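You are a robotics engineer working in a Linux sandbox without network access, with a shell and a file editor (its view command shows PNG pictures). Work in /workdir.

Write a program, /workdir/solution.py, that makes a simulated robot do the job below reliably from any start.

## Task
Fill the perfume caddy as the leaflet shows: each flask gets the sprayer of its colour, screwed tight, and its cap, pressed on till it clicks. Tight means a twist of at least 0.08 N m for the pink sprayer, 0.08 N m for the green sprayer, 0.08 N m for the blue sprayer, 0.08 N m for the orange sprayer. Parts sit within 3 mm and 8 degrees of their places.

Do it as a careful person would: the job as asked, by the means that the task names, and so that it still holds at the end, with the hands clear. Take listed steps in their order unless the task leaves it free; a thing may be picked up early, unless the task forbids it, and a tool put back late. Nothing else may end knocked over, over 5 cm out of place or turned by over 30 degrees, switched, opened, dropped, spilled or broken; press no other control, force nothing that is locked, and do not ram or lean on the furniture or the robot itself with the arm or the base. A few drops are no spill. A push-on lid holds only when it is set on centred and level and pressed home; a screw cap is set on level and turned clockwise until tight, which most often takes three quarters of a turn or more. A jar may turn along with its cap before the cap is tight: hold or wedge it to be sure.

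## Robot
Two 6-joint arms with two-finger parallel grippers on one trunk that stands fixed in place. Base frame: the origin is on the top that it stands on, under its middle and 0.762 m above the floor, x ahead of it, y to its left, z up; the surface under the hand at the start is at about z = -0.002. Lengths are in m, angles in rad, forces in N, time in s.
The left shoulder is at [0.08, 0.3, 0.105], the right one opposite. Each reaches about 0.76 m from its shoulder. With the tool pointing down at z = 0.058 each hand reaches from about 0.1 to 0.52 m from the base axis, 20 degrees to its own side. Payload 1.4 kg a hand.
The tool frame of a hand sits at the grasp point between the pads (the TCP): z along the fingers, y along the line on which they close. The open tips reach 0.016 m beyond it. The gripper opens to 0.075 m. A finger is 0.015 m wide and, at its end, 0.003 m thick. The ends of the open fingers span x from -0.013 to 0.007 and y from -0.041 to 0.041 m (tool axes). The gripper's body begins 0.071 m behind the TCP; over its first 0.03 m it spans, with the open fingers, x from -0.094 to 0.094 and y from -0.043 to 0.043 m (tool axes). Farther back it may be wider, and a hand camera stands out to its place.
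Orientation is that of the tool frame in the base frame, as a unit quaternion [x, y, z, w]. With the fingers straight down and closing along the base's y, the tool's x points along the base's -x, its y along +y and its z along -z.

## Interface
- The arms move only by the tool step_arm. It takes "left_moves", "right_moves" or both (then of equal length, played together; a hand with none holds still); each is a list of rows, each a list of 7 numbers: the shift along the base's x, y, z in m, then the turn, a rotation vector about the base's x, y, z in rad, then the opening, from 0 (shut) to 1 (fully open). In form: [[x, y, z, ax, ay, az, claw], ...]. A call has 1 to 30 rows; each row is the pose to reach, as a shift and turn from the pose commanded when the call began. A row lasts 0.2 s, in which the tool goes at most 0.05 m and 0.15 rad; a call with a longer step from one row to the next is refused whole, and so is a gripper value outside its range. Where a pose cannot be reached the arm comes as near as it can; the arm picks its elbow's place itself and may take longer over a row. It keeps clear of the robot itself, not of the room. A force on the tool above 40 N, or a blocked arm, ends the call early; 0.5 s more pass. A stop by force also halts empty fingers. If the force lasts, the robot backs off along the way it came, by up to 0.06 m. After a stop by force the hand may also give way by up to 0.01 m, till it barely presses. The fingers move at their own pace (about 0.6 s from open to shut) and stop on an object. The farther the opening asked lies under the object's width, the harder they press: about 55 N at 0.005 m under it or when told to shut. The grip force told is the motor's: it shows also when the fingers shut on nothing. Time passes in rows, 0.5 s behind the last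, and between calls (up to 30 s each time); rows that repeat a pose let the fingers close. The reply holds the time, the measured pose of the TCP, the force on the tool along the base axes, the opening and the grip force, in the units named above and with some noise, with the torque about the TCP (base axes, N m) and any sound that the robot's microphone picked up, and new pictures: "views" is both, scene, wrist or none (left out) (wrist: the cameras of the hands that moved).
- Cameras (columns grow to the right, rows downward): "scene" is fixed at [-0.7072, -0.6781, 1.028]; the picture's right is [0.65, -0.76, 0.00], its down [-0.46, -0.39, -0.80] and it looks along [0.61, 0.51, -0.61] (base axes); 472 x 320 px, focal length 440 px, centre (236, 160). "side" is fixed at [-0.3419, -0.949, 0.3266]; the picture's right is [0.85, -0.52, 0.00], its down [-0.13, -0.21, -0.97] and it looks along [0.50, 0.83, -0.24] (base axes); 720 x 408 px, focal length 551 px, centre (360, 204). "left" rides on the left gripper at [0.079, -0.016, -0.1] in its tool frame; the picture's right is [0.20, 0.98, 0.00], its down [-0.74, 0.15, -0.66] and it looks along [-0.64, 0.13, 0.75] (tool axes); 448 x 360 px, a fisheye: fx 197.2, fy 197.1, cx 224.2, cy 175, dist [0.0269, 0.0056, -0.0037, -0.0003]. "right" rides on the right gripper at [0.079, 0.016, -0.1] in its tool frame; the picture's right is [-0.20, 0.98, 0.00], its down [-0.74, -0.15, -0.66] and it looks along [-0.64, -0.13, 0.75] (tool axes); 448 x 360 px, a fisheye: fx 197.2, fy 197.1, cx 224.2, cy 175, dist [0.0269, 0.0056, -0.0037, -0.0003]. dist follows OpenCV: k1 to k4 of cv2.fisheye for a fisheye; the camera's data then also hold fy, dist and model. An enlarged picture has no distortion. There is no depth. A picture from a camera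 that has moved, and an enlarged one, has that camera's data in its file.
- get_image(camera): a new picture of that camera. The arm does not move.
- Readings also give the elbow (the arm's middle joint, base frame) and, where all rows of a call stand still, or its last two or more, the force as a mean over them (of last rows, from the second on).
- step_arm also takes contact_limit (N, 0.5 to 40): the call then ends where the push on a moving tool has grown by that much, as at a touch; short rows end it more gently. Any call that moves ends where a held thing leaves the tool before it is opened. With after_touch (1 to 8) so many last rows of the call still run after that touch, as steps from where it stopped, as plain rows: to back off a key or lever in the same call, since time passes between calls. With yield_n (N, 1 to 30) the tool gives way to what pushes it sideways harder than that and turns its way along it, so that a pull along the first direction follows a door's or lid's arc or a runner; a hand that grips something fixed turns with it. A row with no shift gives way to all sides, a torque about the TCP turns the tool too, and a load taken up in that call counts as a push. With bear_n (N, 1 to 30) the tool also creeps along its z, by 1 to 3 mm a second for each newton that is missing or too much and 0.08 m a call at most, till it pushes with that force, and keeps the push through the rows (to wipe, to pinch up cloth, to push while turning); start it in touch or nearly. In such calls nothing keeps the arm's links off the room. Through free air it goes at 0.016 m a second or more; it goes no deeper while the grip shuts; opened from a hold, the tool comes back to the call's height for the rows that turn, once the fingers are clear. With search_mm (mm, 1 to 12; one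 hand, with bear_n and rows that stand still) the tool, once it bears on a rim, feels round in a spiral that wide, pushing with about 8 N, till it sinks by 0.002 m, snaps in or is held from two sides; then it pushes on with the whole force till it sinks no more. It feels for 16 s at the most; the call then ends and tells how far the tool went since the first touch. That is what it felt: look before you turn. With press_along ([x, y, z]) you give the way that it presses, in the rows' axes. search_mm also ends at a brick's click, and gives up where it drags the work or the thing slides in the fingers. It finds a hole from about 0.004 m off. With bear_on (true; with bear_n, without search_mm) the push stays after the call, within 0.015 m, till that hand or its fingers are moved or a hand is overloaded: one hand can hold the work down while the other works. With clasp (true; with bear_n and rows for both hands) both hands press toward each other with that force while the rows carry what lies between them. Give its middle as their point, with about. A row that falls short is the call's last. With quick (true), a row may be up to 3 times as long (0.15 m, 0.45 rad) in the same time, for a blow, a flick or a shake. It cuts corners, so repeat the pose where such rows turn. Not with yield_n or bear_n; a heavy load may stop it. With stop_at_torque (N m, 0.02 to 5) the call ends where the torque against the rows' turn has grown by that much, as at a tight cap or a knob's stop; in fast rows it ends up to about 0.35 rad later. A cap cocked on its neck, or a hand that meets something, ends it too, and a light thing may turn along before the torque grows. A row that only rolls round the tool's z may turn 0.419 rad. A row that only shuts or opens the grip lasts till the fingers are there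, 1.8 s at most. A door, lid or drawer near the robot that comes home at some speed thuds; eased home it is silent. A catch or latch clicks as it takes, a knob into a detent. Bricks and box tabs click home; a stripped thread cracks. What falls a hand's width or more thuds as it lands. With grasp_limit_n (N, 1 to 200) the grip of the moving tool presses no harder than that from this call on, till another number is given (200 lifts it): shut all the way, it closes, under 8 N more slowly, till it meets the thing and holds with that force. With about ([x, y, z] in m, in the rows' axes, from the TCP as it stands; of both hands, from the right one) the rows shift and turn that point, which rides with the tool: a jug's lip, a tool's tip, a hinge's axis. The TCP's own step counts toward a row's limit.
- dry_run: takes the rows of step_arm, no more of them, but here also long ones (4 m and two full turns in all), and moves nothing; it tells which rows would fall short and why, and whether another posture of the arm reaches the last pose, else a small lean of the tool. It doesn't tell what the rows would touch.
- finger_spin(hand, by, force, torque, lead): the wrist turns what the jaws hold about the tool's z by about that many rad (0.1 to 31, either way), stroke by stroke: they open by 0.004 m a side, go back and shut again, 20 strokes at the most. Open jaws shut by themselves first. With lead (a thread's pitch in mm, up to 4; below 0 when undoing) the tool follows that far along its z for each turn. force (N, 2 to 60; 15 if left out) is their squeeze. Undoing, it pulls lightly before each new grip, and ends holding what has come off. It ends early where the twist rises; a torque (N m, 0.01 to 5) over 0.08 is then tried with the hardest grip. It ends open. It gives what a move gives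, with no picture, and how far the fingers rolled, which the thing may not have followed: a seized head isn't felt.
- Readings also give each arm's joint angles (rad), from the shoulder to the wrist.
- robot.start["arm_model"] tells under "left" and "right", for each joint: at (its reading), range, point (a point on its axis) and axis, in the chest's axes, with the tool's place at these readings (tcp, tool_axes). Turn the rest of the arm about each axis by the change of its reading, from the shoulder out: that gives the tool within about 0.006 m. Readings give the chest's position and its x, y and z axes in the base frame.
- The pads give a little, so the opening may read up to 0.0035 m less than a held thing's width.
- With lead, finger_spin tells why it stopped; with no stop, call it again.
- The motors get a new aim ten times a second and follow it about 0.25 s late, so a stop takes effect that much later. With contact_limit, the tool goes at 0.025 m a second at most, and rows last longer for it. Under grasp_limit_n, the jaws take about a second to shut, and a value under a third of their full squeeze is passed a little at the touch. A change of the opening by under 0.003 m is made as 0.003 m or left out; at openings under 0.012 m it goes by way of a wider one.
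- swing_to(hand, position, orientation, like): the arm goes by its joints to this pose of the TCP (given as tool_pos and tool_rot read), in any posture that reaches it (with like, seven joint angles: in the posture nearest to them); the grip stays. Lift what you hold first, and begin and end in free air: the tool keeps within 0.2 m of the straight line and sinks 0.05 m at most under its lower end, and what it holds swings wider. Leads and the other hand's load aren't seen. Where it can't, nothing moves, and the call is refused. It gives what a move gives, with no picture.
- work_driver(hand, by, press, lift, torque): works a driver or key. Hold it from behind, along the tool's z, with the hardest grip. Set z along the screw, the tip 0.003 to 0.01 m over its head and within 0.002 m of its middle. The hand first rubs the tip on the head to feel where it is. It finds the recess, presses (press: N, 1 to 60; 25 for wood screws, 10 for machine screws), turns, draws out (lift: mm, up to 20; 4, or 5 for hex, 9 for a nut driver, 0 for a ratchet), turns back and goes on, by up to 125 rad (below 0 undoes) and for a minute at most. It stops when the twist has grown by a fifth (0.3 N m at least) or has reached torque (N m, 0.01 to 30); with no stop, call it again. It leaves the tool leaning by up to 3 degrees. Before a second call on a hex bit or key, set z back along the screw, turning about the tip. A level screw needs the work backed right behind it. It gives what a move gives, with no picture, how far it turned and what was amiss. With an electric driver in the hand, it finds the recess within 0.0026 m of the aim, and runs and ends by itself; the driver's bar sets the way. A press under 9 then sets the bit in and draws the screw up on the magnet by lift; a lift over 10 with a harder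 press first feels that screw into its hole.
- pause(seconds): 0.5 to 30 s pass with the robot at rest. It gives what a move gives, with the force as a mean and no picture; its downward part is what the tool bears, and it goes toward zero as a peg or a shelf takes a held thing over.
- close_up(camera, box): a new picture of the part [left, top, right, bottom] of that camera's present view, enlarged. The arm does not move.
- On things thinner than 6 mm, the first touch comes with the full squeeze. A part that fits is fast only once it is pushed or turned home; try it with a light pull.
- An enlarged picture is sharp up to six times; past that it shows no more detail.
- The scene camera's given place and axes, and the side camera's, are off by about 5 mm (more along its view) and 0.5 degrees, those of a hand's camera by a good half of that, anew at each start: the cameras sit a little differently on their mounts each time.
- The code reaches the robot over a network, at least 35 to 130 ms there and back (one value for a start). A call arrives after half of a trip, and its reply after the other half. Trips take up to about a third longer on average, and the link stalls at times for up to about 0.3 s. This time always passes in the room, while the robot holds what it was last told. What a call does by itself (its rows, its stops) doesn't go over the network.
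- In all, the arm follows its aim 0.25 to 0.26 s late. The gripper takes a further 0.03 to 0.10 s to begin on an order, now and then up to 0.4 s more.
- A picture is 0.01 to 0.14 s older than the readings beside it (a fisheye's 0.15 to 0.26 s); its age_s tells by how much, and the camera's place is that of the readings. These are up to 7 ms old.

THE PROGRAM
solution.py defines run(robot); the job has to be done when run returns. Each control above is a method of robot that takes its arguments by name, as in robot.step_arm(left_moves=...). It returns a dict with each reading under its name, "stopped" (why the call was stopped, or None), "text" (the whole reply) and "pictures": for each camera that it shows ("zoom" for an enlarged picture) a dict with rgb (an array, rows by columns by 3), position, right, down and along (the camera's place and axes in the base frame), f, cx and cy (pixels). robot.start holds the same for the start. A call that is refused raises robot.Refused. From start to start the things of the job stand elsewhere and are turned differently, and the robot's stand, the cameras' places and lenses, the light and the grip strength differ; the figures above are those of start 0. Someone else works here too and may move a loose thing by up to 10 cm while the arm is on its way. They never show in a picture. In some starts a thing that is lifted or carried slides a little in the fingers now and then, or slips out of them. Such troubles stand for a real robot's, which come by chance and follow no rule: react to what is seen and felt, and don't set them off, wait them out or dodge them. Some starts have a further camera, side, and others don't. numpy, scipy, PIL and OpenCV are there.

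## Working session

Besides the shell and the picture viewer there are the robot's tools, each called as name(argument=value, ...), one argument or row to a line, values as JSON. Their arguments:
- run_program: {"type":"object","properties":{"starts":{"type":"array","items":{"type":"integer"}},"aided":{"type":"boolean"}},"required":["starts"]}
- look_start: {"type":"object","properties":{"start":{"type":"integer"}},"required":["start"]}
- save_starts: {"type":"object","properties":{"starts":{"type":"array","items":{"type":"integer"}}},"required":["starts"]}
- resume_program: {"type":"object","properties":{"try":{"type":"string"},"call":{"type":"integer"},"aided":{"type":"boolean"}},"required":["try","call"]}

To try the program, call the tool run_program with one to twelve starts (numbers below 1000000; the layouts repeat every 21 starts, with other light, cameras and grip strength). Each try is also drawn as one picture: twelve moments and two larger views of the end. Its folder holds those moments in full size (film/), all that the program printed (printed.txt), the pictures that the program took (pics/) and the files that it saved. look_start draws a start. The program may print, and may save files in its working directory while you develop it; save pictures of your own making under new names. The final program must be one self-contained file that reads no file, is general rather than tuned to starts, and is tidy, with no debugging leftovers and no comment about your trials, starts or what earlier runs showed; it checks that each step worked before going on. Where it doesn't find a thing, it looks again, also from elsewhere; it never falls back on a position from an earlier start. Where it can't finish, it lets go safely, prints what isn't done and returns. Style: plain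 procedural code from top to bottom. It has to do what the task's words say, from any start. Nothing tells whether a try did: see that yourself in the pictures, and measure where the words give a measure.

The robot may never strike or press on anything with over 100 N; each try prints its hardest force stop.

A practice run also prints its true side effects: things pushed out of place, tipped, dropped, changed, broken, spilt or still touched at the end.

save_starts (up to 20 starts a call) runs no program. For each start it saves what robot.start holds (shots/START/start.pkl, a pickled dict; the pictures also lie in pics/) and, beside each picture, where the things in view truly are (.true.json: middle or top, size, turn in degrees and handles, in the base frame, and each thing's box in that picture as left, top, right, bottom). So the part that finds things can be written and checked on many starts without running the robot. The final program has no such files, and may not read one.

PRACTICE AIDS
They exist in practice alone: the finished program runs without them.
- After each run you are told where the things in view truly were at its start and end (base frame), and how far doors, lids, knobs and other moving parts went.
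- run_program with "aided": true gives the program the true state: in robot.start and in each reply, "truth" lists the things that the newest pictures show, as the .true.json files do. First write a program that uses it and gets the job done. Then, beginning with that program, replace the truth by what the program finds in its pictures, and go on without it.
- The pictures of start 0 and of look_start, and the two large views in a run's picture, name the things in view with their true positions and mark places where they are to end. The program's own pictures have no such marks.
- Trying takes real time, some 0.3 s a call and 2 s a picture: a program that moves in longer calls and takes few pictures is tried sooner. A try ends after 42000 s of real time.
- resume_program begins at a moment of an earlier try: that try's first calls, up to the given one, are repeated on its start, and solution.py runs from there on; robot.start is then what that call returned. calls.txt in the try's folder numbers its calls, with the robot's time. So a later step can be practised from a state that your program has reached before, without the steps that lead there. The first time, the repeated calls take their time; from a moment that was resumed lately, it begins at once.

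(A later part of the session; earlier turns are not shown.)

```bash
cd /workdir && ls -la . src dev tools data | head -150
```

```text
.:
total 64
drwxr-xr-x 11 agent agent  4096 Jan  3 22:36 .
drwxr-xr-x 22 root  root   4096 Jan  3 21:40 ..
drwxr-xr-x  2 agent agent  4096 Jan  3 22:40 data
drwxr-xr-x  2 agent agent  4096 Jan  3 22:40 dev
drwxr-xr-x  3 agent agent  4096 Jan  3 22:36 old
drwxr-xr-x  2 agent agent  4096 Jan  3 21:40 pics
drwxr-xr-x 32 agent agent  4096 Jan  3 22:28 runs
drwxr-xr-x 21 agent agent  4096 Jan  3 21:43 shots
-rw-r--r--  1 agent agent 15875 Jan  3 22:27 solution.py
drwxr-xr-x  2 agent agent  4096 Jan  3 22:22 src
drwxr-xr-x  3 agent agent  4096 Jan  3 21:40 start0
drwxr-xr-x  2 agent agent  4096 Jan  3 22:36 tools

data:
total 15044
drwxr-xr-x  2 agent agent    4096 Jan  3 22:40 .
drwxr-xr-x 11 agent agent    4096 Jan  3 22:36 ..
-rw-r--r--  1 agent agent   13975 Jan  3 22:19 c0.pkl
-rw-r--r--  1 agent agent   14287 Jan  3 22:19 c1.pkl
-rw-r--r--  1 agent agent   13663 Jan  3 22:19 c10.pkl
-rw-r--r--  1 agent agent   16184 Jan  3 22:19 c11.pkl
-rw-r--r--  1 agent agent   14119 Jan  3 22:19 c12.pkl
-rw-r--r--  1 agent agent   13663 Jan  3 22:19 c13.pkl
-rw-r--r--  1 agent agent   14911 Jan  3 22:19 c14.pkl
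-rw-r--r--  1 agent agent   15175 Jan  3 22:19 c15.pkl
-rw-r--r--  1 agent agent   16015 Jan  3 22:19 c16.pkl
-rw-r--r--  1 agent agent   13855 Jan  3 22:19 c18.pkl
-rw-r--r--  1 agent agent   13711 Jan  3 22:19 c19.pkl
-rw-r--r--  1 agent agent   14431 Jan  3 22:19 c2.pkl
-rw-r--r--  1 agent agent   14527 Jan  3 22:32 c21.pkl
-rw-r--r--  1 agent agent   14983 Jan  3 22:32 c22.pkl
-rw-r--r--  1 agent agent   14383 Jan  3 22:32 c24.pkl
-rw-r--r--  1 agent agent   14647 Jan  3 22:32 c26.pkl
-rw-r--r--  1 agent agent   12751 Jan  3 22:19 c3.pkl
-rw-r--r--  1 agent agent   12967 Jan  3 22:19 c4.pkl
-rw-r--r--  1 agent agent   14863 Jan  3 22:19 c5.pkl
-rw-r--r--  1 agent agent   14719 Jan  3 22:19 c6.pkl
-rw-r--r--  1 agent agent   14743 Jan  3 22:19 c7.pkl
-rw-r--r--  1 agent agent   13471 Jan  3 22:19 c8.pkl
-rw-r--r--  1 agent agent   14479 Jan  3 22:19 c9.pkl
-rw-r--r--  1 agent agent    3200 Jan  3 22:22 caddy.pkl
-rw-r--r--  1 agent agent 1168861 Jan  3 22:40 col.pkl
-rw-r--r--  1 agent agent  202542 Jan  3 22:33 f0.pkl
-rw-r--r--  1 agent agent  202542 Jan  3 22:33 f1.pkl
-rw-r--r--  1 agent agent  202542 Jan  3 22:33 f10.pkl
-rw-r--r--  1 agent agent  202542 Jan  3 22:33 f11.pkl
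-rw-r--r--  1 agent agent  202542 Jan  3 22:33 f12.pkl
-rw-r--r--  1 agent agent  202542 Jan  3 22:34 f13.pkl
-rw-r--r--  1 agent agent  202542 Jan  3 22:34 f14.pkl
-rw-r--r--  1 agent agent  202542 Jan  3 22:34 f15.pkl
-rw-r--r--  1 agent agent  202542 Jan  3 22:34 f16.pkl
-rw-r--r--  1 agent agent  202542 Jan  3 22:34 f18.pkl
-rw-r--r--  1 agent agent  202542 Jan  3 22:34 f19.pkl
-rw-r--r--  1 agent agent  202542 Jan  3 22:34 f2.pkl
-rw-r--r--  1 agent agent  202542 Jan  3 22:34 f21.pkl
-rw-r--r--  1 agent agent  202542 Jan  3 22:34 f22.pkl
-rw-r--r--  1 agent agent  202542 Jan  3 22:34 f24.pkl
-rw-r--r--  1 agent agent  202542 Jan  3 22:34 f26.pkl
-rw-r--r--  1 agent agent  202542 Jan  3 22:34 f3.pkl
-rw-r--r--  1 agent agent  202542 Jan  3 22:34 f4.pkl
-rw-r--r--  1 agent agent  202542 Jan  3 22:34 f5.pkl
-rw-r--r--  1 agent agent  202542 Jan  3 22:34 f6.pkl
-rw-r--r--  1 agent agent  202542 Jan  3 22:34 f7.pkl
-rw-r--r--  1 agent agent  202542 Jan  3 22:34 f8.pkl
-rw-r--r--  1 agent agent  202542 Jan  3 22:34 f9.pkl
-rw-r--r--  1 agent agent  338526 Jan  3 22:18 m0.pkl
-rw-r--r--  1 agent agent  375287 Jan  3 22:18 m1.pkl
-rw-r--r--  1 agent agent  360999 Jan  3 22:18 m10.pkl
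-rw-r--r--  1 agent agent  511088 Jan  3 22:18 m11.pkl
-rw-r--r--  1 agent agent  402103 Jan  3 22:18 m12.pkl
-rw-r--r--  1 agent agent  433543 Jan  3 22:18 m13.pkl
-rw-r--r--  1 agent agent  391319 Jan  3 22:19 m14.pkl
-rw-r--r--  1 agent agent  351022 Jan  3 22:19 m15.pkl
-rw-r--r--  1 agent agent  377502 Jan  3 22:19 m16.pkl
-rw-r--r--  1 agent agent  356238 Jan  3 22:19 m18.pkl
-rw-r--r--  1 agent agent  360647 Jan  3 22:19 m19.pkl
-rw-r--r--  1 agent agent  385159 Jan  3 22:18 m2.pkl
-rw-r--r--  1 agent agent  362382 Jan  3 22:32 m21.pkl
-rw-r--r--  1 agent agent  400999 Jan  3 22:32 m22.pkl
-rw-r--r--  1 agent agent  359438 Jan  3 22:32 m24.pkl
-rw-r--r--  1 agent agent  430487 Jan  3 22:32 m26.pkl
-rw-r--r--  1 agent agent  397479 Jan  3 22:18 m3.pkl
-rw-r--r--  1 agent agent  463408 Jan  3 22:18 m4.pkl
-rw-r--r--  1 agent agent  386583 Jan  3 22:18 m5.pkl
-rw-r--r--  1 agent agent  379799 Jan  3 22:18 m6.pkl
-rw-r--r--  1 agent agent  382359 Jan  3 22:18 m7.pkl
-rw-r--r--  1 agent agent  409479 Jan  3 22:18 m8.pkl
-rw-r--r--  1 agent agent  389575 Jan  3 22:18 m9.pkl
-rw-r--r--  1 agent agent    2601 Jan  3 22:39 p0.pkl
-rw-r--r--  1 agent agent    2601 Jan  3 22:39 p1.pkl
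-rw-r--r--  1 agent agent    2601 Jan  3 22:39 p10.pkl
-rw-r--r--  1 agent agent    2601 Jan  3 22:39 p11.pkl
-rw-r--r--  1 agent agent    2601 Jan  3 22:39 p12.pkl
-rw-r--r--  1 agent agent    2601 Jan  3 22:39 p13.pkl
-rw-r--r--  1 agent agent    2601 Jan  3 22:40 p14.pkl
-rw-r--r--  1 agent agent    2601 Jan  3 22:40 p15.pkl
-rw-r--r--  1 agent agent    2601 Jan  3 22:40 p16.pkl
-rw-r--r--  1 agent agent    2601 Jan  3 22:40 p18.pkl
-rw-r--r--  1 agent agent    2601 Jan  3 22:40 p19.pkl
-rw-r--r--  1 agent agent    2601 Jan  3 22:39 p2.pkl
-rw-r--r--  1 agent agent    2601 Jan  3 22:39 p3.pkl
-rw-r--r--  1 agent agent    2601 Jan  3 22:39 p4.pkl
-rw-r--r--  1 agent agent    2601 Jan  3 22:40 p5.pkl
-rw-r--r--  1 agent agent    2601 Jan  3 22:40 p6.pkl
-rw-r--r--  1 agent agent    2601 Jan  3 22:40 p7.pkl
-rw-r--r--  1 agent agent    2601 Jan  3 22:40 p8.pkl
-rw-r--r--  1 agent agent    2601 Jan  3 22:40 p9.pkl
lrwxrwxrwx  1 agent agent      29 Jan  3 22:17 s0.pkl -> ../runs/007_start0/survey.pkl
lrwxrwxrwx  1 agent agent      29 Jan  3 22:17 s1.pkl -> ../runs/007_start1/survey.pkl
lrwxrwxrwx  1 agent agent      30 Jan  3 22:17 s10.pkl -> ../runs/007_start10/survey.pkl
lrwxrwxrwx  1 agent agent      30 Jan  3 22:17 s11.pkl -> ../runs/007_start11/survey.pkl
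lrwxrwxrwx  1 agent agent      30 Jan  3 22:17 s12.pkl -> ../runs/008_start12/survey.pkl
lrwxrwxrwx  1 agent agent      30 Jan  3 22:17 s13.pkl -> ../runs/008_start13/survey.pkl
lrwxrwxrwx  1 agent agent      30 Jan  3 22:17 s14.pkl -> ../runs/008_start14/survey.pkl
lrwxrwxrwx  1 agent agent      30 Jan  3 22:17 s15.pkl -> ../runs/008_start15/survey.pkl
lrwxrwxrwx  1 agent agent      30 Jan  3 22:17 s16.pkl -> ../runs/008_start16/survey.pkl
lrwxrwxrwx  1 agent agent      30 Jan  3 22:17 s18.pkl -> ../runs/008_start18/survey.pkl
lrwxrwxrwx  1 agent agent      30 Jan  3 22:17 s19.pkl -> ../runs/008_start19/survey.pkl
lrwxrwxrwx  1 agent agent      29 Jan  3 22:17 s2.pkl -> ../runs/007_start2/survey.pkl
lrwxrwxrwx  1 agent agent      30 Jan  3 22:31 s21.pkl -> ../runs/009_start21/survey.pkl
lrwxrwxrwx  1 agent agent      30 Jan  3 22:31 s22.pkl -> ../runs/009_start22/survey.pkl
lrwxrwxrwx  1 agent agent      30 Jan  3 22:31 s24.pkl -> ../runs/009_start24/survey.pkl
lrwxrwxrwx  1 agent agent      30 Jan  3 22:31 s26.pkl -> ../runs/009_start26/survey.pkl
lrwxrwxrwx  1 agent agent      29 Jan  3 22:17 s3.pkl -> ../runs/007_start3/survey.pkl
lrwxrwxrwx  1 agent agent      29 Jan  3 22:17 s4.pkl -> ../runs/007_start4/survey.pkl
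lrwxrwxrwx  1 agent agent      29 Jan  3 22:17 s5.pkl -> ../runs/007_start5/survey.pkl
lrwxrwxrwx  1 agent agent      29 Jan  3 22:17 s6.pkl -> ../runs/007_start6/survey.pkl
lrwxrwxrwx  1 agent agent      29 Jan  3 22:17 s7.pkl -> ../runs/007_start7/survey.pkl
lrwxrwxrwx  1 agent agent      29 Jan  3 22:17 s8.pkl -> ../runs/007_start8/survey.pkl
lrwxrwxrwx  1 agent agent      29 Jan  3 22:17 s9.pkl -> ../runs/007_start9/survey.pkl

dev:
total 96
drwxr-xr-x  2 agent agent 4096 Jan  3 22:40 .
drwxr-xr-x 11 agent agent 4096 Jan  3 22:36 ..
-rw-r--r--  1 agent agent 3009 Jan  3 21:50 ba_off.py
-rw-r--r--  1 agent agent 3454 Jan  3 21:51 ba_off2.py
-rw-r--r--  1 agent agent 2923 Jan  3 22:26 cal1.py
-rw-r--r--  1 agent agent 4831 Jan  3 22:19 cal2.py
-rw-r--r--  1 agent agent 3208 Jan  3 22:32 cal3.py
-rw-r--r--  1 agent agent  967 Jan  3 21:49 cam.py
-rw-r--r--  1 agent agent 2240 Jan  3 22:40 colstats.py
-rw-r--r--  1 agent agent 1393 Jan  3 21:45 exp1.py
-rw-r--r--  1 agent agent 1401 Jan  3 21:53 exp2.py
-rw-r--r--  1 agent agent 1023 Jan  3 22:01 exp3.py
-rw-r--r--  1 agent agent 2572 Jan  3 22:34 fit3.py
-rw-r--r--  1 agent agent 2581 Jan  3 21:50 fit_off.py
```

```bash
cd /workdir && cat src/01_base.py src/02_arm.py src/03_camera.py
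```

```text
"""Fills the perfume caddy as its leaflet shows.

The arms first survey the table and calibrate themselves on their own pictures. Then the
flasks, the sprayers, the caps, the funnel and the dropper are set in, in the leaflet's
order. Poses are 4x4 matrices in the base frame; lengths are in m and angles in rad.
"""
from types import SimpleNamespace as Record

import cv2
import numpy as np
from scipy import ndimage
from scipy.linalg import block_diag
from scipy.spatial import ConvexHull, cKDTree
from scipy.spatial.transform import Rotation

MM = 0.001
DEG = np.pi / 180
X, Y, Z = np.eye(3)


# ---------------------------------------------------------------- geometry

def rot(vector):
    """Rotation matrices of rotation vectors."""
    vector = np.asarray(vector, float)
    return Rotation.from_rotvec(vector.reshape(-1, 3)).as_matrix().reshape(vector.shape + (3,))


def turn(axis, angle):
    return rot(np.multiply.outer(angle, axis))


def rotvec(matrix):
    return Rotation.from_matrix(matrix).as_rotvec()


def frame(position=(0, 0, 0), rotation=np.eye(3)):
    position = np.asarray(position, float)
    pose = np.zeros(np.broadcast_shapes(position.shape[:-1], rotation.shape[:-2]) + (4, 4))
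    pose[..., :3, :3], pose[..., :3, 3], pose[..., 3, 3] = rotation, position, 1
    return pose


def invert(pose):
    back = np.swapaxes(pose[..., :3, :3], -1, -2)
    return frame(-(back @ pose[..., :3, 3:])[..., 0], back)


def to_world(pose, points):
    return np.asarray(points, float) @ pose[:3, :3].T + pose[:3, 3]


def to_local(pose, points):
    return (np.asarray(points, float) - pose[:3, 3]) @ pose[:3, :3]


def shifted(pose, shift):
    return frame(pose[..., :3, 3] + shift, pose[..., :3, :3])


def nudged(pose, step):
    """The pose shifted by step[:3] and turned about its own origin by step[3:]."""
    return frame(pose[..., :3, 3] + step[..., :3], rot(step[..., 3:]) @ pose[..., :3, :3])


def difference(pose, reference):
    """The step that nudges the reference to the pose."""
    spin = rotvec(pose[..., :3, :3] @ np.swapaxes(reference[..., :3, :3], -1, -2))
    return np.concatenate([pose[..., :3, 3] - reference[..., :3, 3], spin], -1)


def norm(vectors):
    return np.linalg.norm(vectors, axis=-1)


def unit(vectors):
    return vectors / (norm(vectors)[..., None] + 1e-12)


def dot(a, b):
    return (a * b).sum(-1)


def heading(vector):
    return np.arctan2(vector[..., 1], vector[..., 0])


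def wrap(angle, period=2 * np.pi):
    return (angle + period / 2) % period - period / 2


def ramp(value, low, high):
    return np.clip((value - low) / (high - low), 0, 1)


def grid(*axes):
    return np.stack(np.meshgrid(*axes, indexing="ij"), -1)



# ---------------------------------------------------------------- arms

DOWN = np.diag([-1.0, 1.0, -1.0])
SHOULDER_OUT, UPPER_ARM, FOREARM, FOREARM_RISE, WRIST_LINK = 0.02, 0.264, 0.245, 0.06, 0.074
WRIST_TO_TCP = np.array([0.044, 0.0, 0.1663])
FULL_OPENING = 0.075
JOINT_LOW = np.array([-2.5, -1.536, 0.035, -1.536, -1.536, -2.059])
JOINT_HIGH = np.array([2.5, 2.059, 3.054, 1.536, 1.536, 2.059])
JOINT_LAG = np.array([0.22, 0.5, 0.3, 0.22, 0.2, 0.25]) * DEG
JOINT_PLAY = np.array([0.15, 0.03, 0.02, 0.04, 0.06, 0.06]) * DEG
JOINT_SLACK = np.array([0.09, 0.06, 0.06, 0.08, 0.09, 0.09]) * DEG

# A calibration holds joint offsets, the camera's and the base's misplacement, and joint flexes.
OFFSETS, MOUNT, BASE, FLEXES = slice(0, 6), slice(6, 12), slice(12, 18), slice(18, 22)
CALIBRATION_UNITS = np.repeat([DEG, DEG, MM, DEG, MM, DEG, 0.001], [3, 3, 3, 3, 3, 3, 4])
CALIBRATION_MEAN = CALIBRATION_UNITS * [0, 0.3, -0.4, 0.7, 0, 0, 0, 0, 0, 0, 0, 0,
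                                        2, 0, -3, 0, -0.9, 0, 7, 9, 63, 73]
CALIBRATION_SPREAD = CALIBRATION_UNITS * [0.7, 0.6, 0.7, 3, 2, 3.5, 2.2, 2.2, 2.6, 0.25, 0.25, 0.25,
                                          12, 4, 3, 0.3, 0.4, 0.01, 3, 6, 20, 20]


def tool_pose(position, look=0.0, lean=0.0):
    """Fingers down and the camera facing the heading `look`; a positive lean raises it."""
    return frame(position, turn(Z, look) @ turn(Y, lean) @ DOWN)


def arm_points(q):
    """Shoulder, elbow, forearm end, wrist centre and wrist link axes, seen from the arm's base."""
    plane = turn(Z, q[..., 0])
    shoulder = plane @ (SHOULDER_OUT * X)
    elbow = shoulder + plane @ turn(Y, q[..., 1]) @ (UPPER_ARM * Z)
    end = elbow + plane @ turn(Y, q[..., 1] + q[..., 2]) @ np.array([-FOREARM_RISE, 0, FOREARM])
    link = plane @ turn(Y, q[..., 1:4].sum(-1) - np.pi)
    return shoulder, elbow, end, end - link @ (WRIST_LINK * Z), link


def forward(base, q):
    *_, wrist, link = arm_points(q)
    rotation = link @ turn(X, -q[..., 4]) @ turn(Z, -q[..., 5]) @ DOWN
    return base @ frame(wrist + rotation @ WRIST_TO_TCP, rotation)


def inverse(base, pose):
    """Joint angles for tool poses; a pose out of reach gives an elbow beyond its range."""
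    pose = invert(base) @ pose
    wrist = pose[..., :3, 3] - pose[..., :3, :3] @ WRIST_TO_TCP
    yaw = heading(wrist)
    m = turn(Z, -yaw) @ pose[..., :3, :3] @ DOWN
    pitch = np.arctan2(m[..., 0, 2], m[..., 2, 2])
    swing = np.arcsin(np.clip(m[..., 1, 2], -1, 1))
    roll = -np.arctan2(m[..., 1, 0], m[..., 1, 1])
    out = norm(wrist[..., :2]) - SHOULDER_OUT + WRIST_LINK * np.sin(pitch)
    up = wrist[..., 2] + WRIST_LINK * np.cos(pitch)
    length = np.hypot(FOREARM, FOREARM_RISE)
    cosine = (out ** 2 + up ** 2 - UPPER_ARM ** 2 - length ** 2) / (2 * UPPER_ARM * length)
    bend = np.arccos(np.clip(cosine, -1, 1))
    lift = np.arctan2(out, up) - np.arctan2(length * np.sin(bend), UPPER_ARM + length * cosine)
    elbow = np.where(cosine > 0.995, -1.0, bend + np.arctan2(FOREARM_RISE, FOREARM))
    return np.stack([yaw, lift, elbow, pitch + np.pi - lift - elbow, swing, roll], -1)


def joint_error(q, calibration):
    """True minus read joint angles: fixed offsets, and flex under the arm's weight."""
    shoulder, elbow, end, wrist, link = arm_points(q)
    hand = (forward(np.eye(4), q) @ np.array([-0.03, 0, -0.09, 1]))[..., :3]
    arms = [hand + 0.6 * end + 1.2 * elbow - 2.8 * shoulder, hand + 0.8 * end - 1.8 * elbow, hand - end, hand - wrist]
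    axes = [link[..., 1]] * 3 + [-link[..., 0]]
    moments = np.stack([dot(axis, np.cross(Z, lever)) for axis, lever in zip(axes, arms)], -1)
    error = np.zeros(q.shape) + calibration[OFFSETS]
    error[..., 1:5] += calibration[FLEXES] * moments
    error[..., 3:5] += 0.06 * DEG * np.tanh(moments[..., 2:] / 0.005)
    return error


def set_calibration(arm, calibration):
    arm.calibration = calibration
    arm.base = nudged(arm.given_base, calibration[BASE])
    arm.mount = nudged(arm.given_mount, calibration[MOUNT])


def as_read(arm, q):
    return q - arm.slack - joint_error(q - arm.calibration[OFFSETS], arm.calibration)


def joint_room(arm, q):
    """How far true joint angles are from the nearest end of their ranges."""
    q = q - arm.calibration[OFFSETS]
    return np.minimum(q - JOINT_LOW, JOINT_HIGH - q).min(-1)


def joints(arm):
    return arm.driven + arm.slack + joint_error(arm.driven, arm.calibration)


def tool(arm):
    return forward(arm.base, joints(arm))


def read_pose(reply, name):
    return frame(reply[name + "_tool_pos"], Rotation.from_quat(reply[name + "_tool_rot"]).as_matrix())


def make_arm(robot, name):
    start = robot.start
    points, lens = start["arm_model"][name]["point"], start["pictures"][name]
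    base = frame(np.round(np.add(start["chest position"], [*points[0][:2], points[1][2]]), 3))
    side, pose = np.sign(base[1, 3]), read_pose(start, name)
    camera_axes = rot(rotvec(np.transpose([lens["right"], lens["down"], lens["along"]])))
    arm = Record(robot=robot, name=name, side=side, lens=lens, given_base=base,
                 given_mount=frame([0.079, -side * 0.016, -0.1], pose[:3, :3].T @ camera_axes),
                 doubt=np.diag(CALIBRATION_SPREAD ** 2), command=pose, driven=inverse(base, pose),
                 lag=np.zeros(6), slack=np.zeros(6), opening=FULL_OPENING, held=None)
    set_calibration(arm, CALIBRATION_MEAN)
    take_readings(arm, start)
    return arm


def take_readings(arm, reply):
    arm.reading = read_pose(reply, arm.name)
    arm.q = inverse(arm.given_base, arm.reading)
    arm.driven = np.clip(arm.driven, arm.q - JOINT_PLAY, arm.q + JOINT_PLAY)
    arm.width = reply[arm.name + "_width"]
    arm.force = np.array(reply[arm.name + "_force"])
    arm.torque = np.array(reply[arm.name + "_wrist_torque"])
    arm.text = reply["text"]


def send(arm, poses, opening=None, **options):
    """Commands poses (as the arm reads them), one a row. Returns why it stopped, or None."""
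    arm.opening = arm.opening if opening is None else float(np.clip(opening, 0, FULL_OPENING))
    heard = ""
    for first in range(0, len(poses), 20):
        batch = np.array(poses[first:first + 20])
        rows = np.c_[difference(batch, arm.command), np.full(len(batch), arm.opening / FULL_OPENING)]
        reply = arm.robot.step_arm(**{arm.name + "_moves": rows.tolist()}, **options)
        if not reply["stopped"]:
            slack = JOINT_PLAY + 2 * JOINT_LAG
            for q in inverse(arm.given_base, batch):
                arm.driven = np.clip(arm.driven, q - slack, q + slack)
        take_readings(arm, reply)
        heard = arm.text = heard + arm.text
        stopped = reply["stopped"] or ("out of reach" if "out of reach" in heard else None)
        arm.command = arm.reading if stopped else batch[-1]
        if stopped:
            arm.lag = np.zeros(6)
            return stopped
    return None


def follow(arm, path, pace=1.0, **options):
    """Moves through true joint angles, leading each joint by what its friction holds back."""
    knots = np.vstack([inverse(arm.given_base, arm.command) - arm.lag, as_read(arm, np.atleast_2d(path))])
    fine = np.vstack([np.linspace(a, b, 12) for a, b in zip(knots, knots[1:])])
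    poses = forward(arm.given_base, fine)
    steps = difference(poses[1:], poses[:-1])
    cost = np.max([norm(steps[:, :3]) / 0.036, norm(steps[:, 3:]) / 0.115,
                   np.abs(np.diff(fine, axis=0)).max(1) / 0.16], 0) / pace
    clock = np.r_[0, np.cumsum(cost + 1e-9)]
    ticks = clock[-1] - np.r_[np.arange(0.9, clock[-1], 1.0)[::-1], min(0.3, clock[-1] / 2), 0]
    rows, last = [], knots[0]
    for tick in ticks:
        q = np.array([np.interp(tick, clock, joint) for joint in fine.T])
        arm.lag = np.clip(arm.lag + 1.5 * (q - last), -JOINT_LAG - JOINT_PLAY, JOINT_LAG + JOINT_PLAY)
        rows.append(np.clip(q + arm.lag, JOINT_LOW + 0.004, JOINT_HIGH - 0.004))
        last = q
    return send(arm, forward(arm.given_base, np.array(rows)), **options)


def line(start, end, step=0.01):
    """Poses on the straight way from start to end, without the start."""
    change = difference(end, start)
    count = int(max(norm(change[:3]), 0.1 * norm(change[3:])) / step) + 1
    return nudged(start, np.outer(np.arange(1, count + 1) / count, change))

# ---------------------------------------------------------------- pictures

def lens_gain(lens, angle):
    return np.polyval([*lens["dist"][::-1], 1], angle ** 2)


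def to_pixels(lens, points):
    """Array coordinates (column, row) of points in the camera's axes."""
    if lens.get("model") == "fisheye":
        radius = norm(points[..., :2]) + 1e-12
        angle = np.minimum(np.arctan2(radius, points[..., 2]), 1.5)
        scale = angle * lens_gain(lens, angle) / radius
    else:
        scale = 1 / np.maximum(points[..., 2], 1e-3)
    focal = np.array([lens["f"], lens.get("fy", lens["f"])])
    return points[..., :2] * scale[..., None] * focal + [lens["cx"] - 0.5, lens["cy"] - 0.5]


def to_rays(lens, pixels):
    flat = (pixels - np.array([lens["cx"] - 0.5, lens["cy"] - 0.5])) / [lens["f"], lens.get("fy", lens["f"])]
    if lens.get("model") == "fisheye":
        radius = angle = norm(flat) + 1e-12
        for _ in range(5):
            angle = radius / lens_gain(lens, angle)
        flat = flat * (np.tan(np.minimum(angle, 1.5)) / radius)[..., None]
    return unit(np.concatenate([flat, np.ones_like(flat[..., :1])], -1))


def project(view, points):
    return to_pixels(view.lens, to_local(view.pose, points))


def look_up(image, pixels):
    flat = pixels.reshape(-1, 2).astype(np.float32)
    sheet = np.pad(flat, ((0, 512 - len(flat) % 512), (0, 0))).reshape(-1, 512, 2)
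    values = cv2.remap(image, sheet, None, cv2.INTER_LINEAR, borderMode=cv2.BORDER_REPLICATE)
    return values.reshape((-1,) + image.shape[2:])[:len(flat)].reshape(pixels.shape[:-1] + image.shape[2:])


def in_picture(view, points):
    local = to_local(view.pose, points)
    pixels = to_pixels(view.lens, local)
    return ((pixels > 3) & (pixels < np.array(view.rgb.shape[1::-1]) - 4)).all(-1) & (unit(local)[..., 2] > 0.47)


def make_view(arm, picture):
    return Record(arm=arm, lens=picture, rgb=np.ascontiguousarray(picture["rgb"]), width=arm.width,
                  pose=tool(arm) @ arm.mount)


def wide_view(arm):
    return make_view(arm, arm.robot.get_image(camera=arm.name)["pictures"][arm.name])


def zoom_view(arm, box):
    reply = arm.robot.close_up(camera=arm.name, box=[int(edge) for edge in box])
    return make_view(arm, reply["pictures"]["zoom"])


def view_of(arm, points, border=5):
    """An enlarged picture that holds the points, or None if they are out of sight."""
    height, width = arm.lens["rgb"].shape[:2]
    pixels = to_pixels(arm.lens, to_local(tool(arm) @ arm.mount, points))
    middle, half = (pixels.max(0) + pixels.min(0)) / 2, np.maximum(np.ptp(pixels, axis=0) / 2 + border, 24)
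    low, high = np.maximum(middle - half, 0), np.minimum(middle + half, [width, height])
    return zoom_view(arm, [*low, *high]) if (high - low).min() > 16 else None
```

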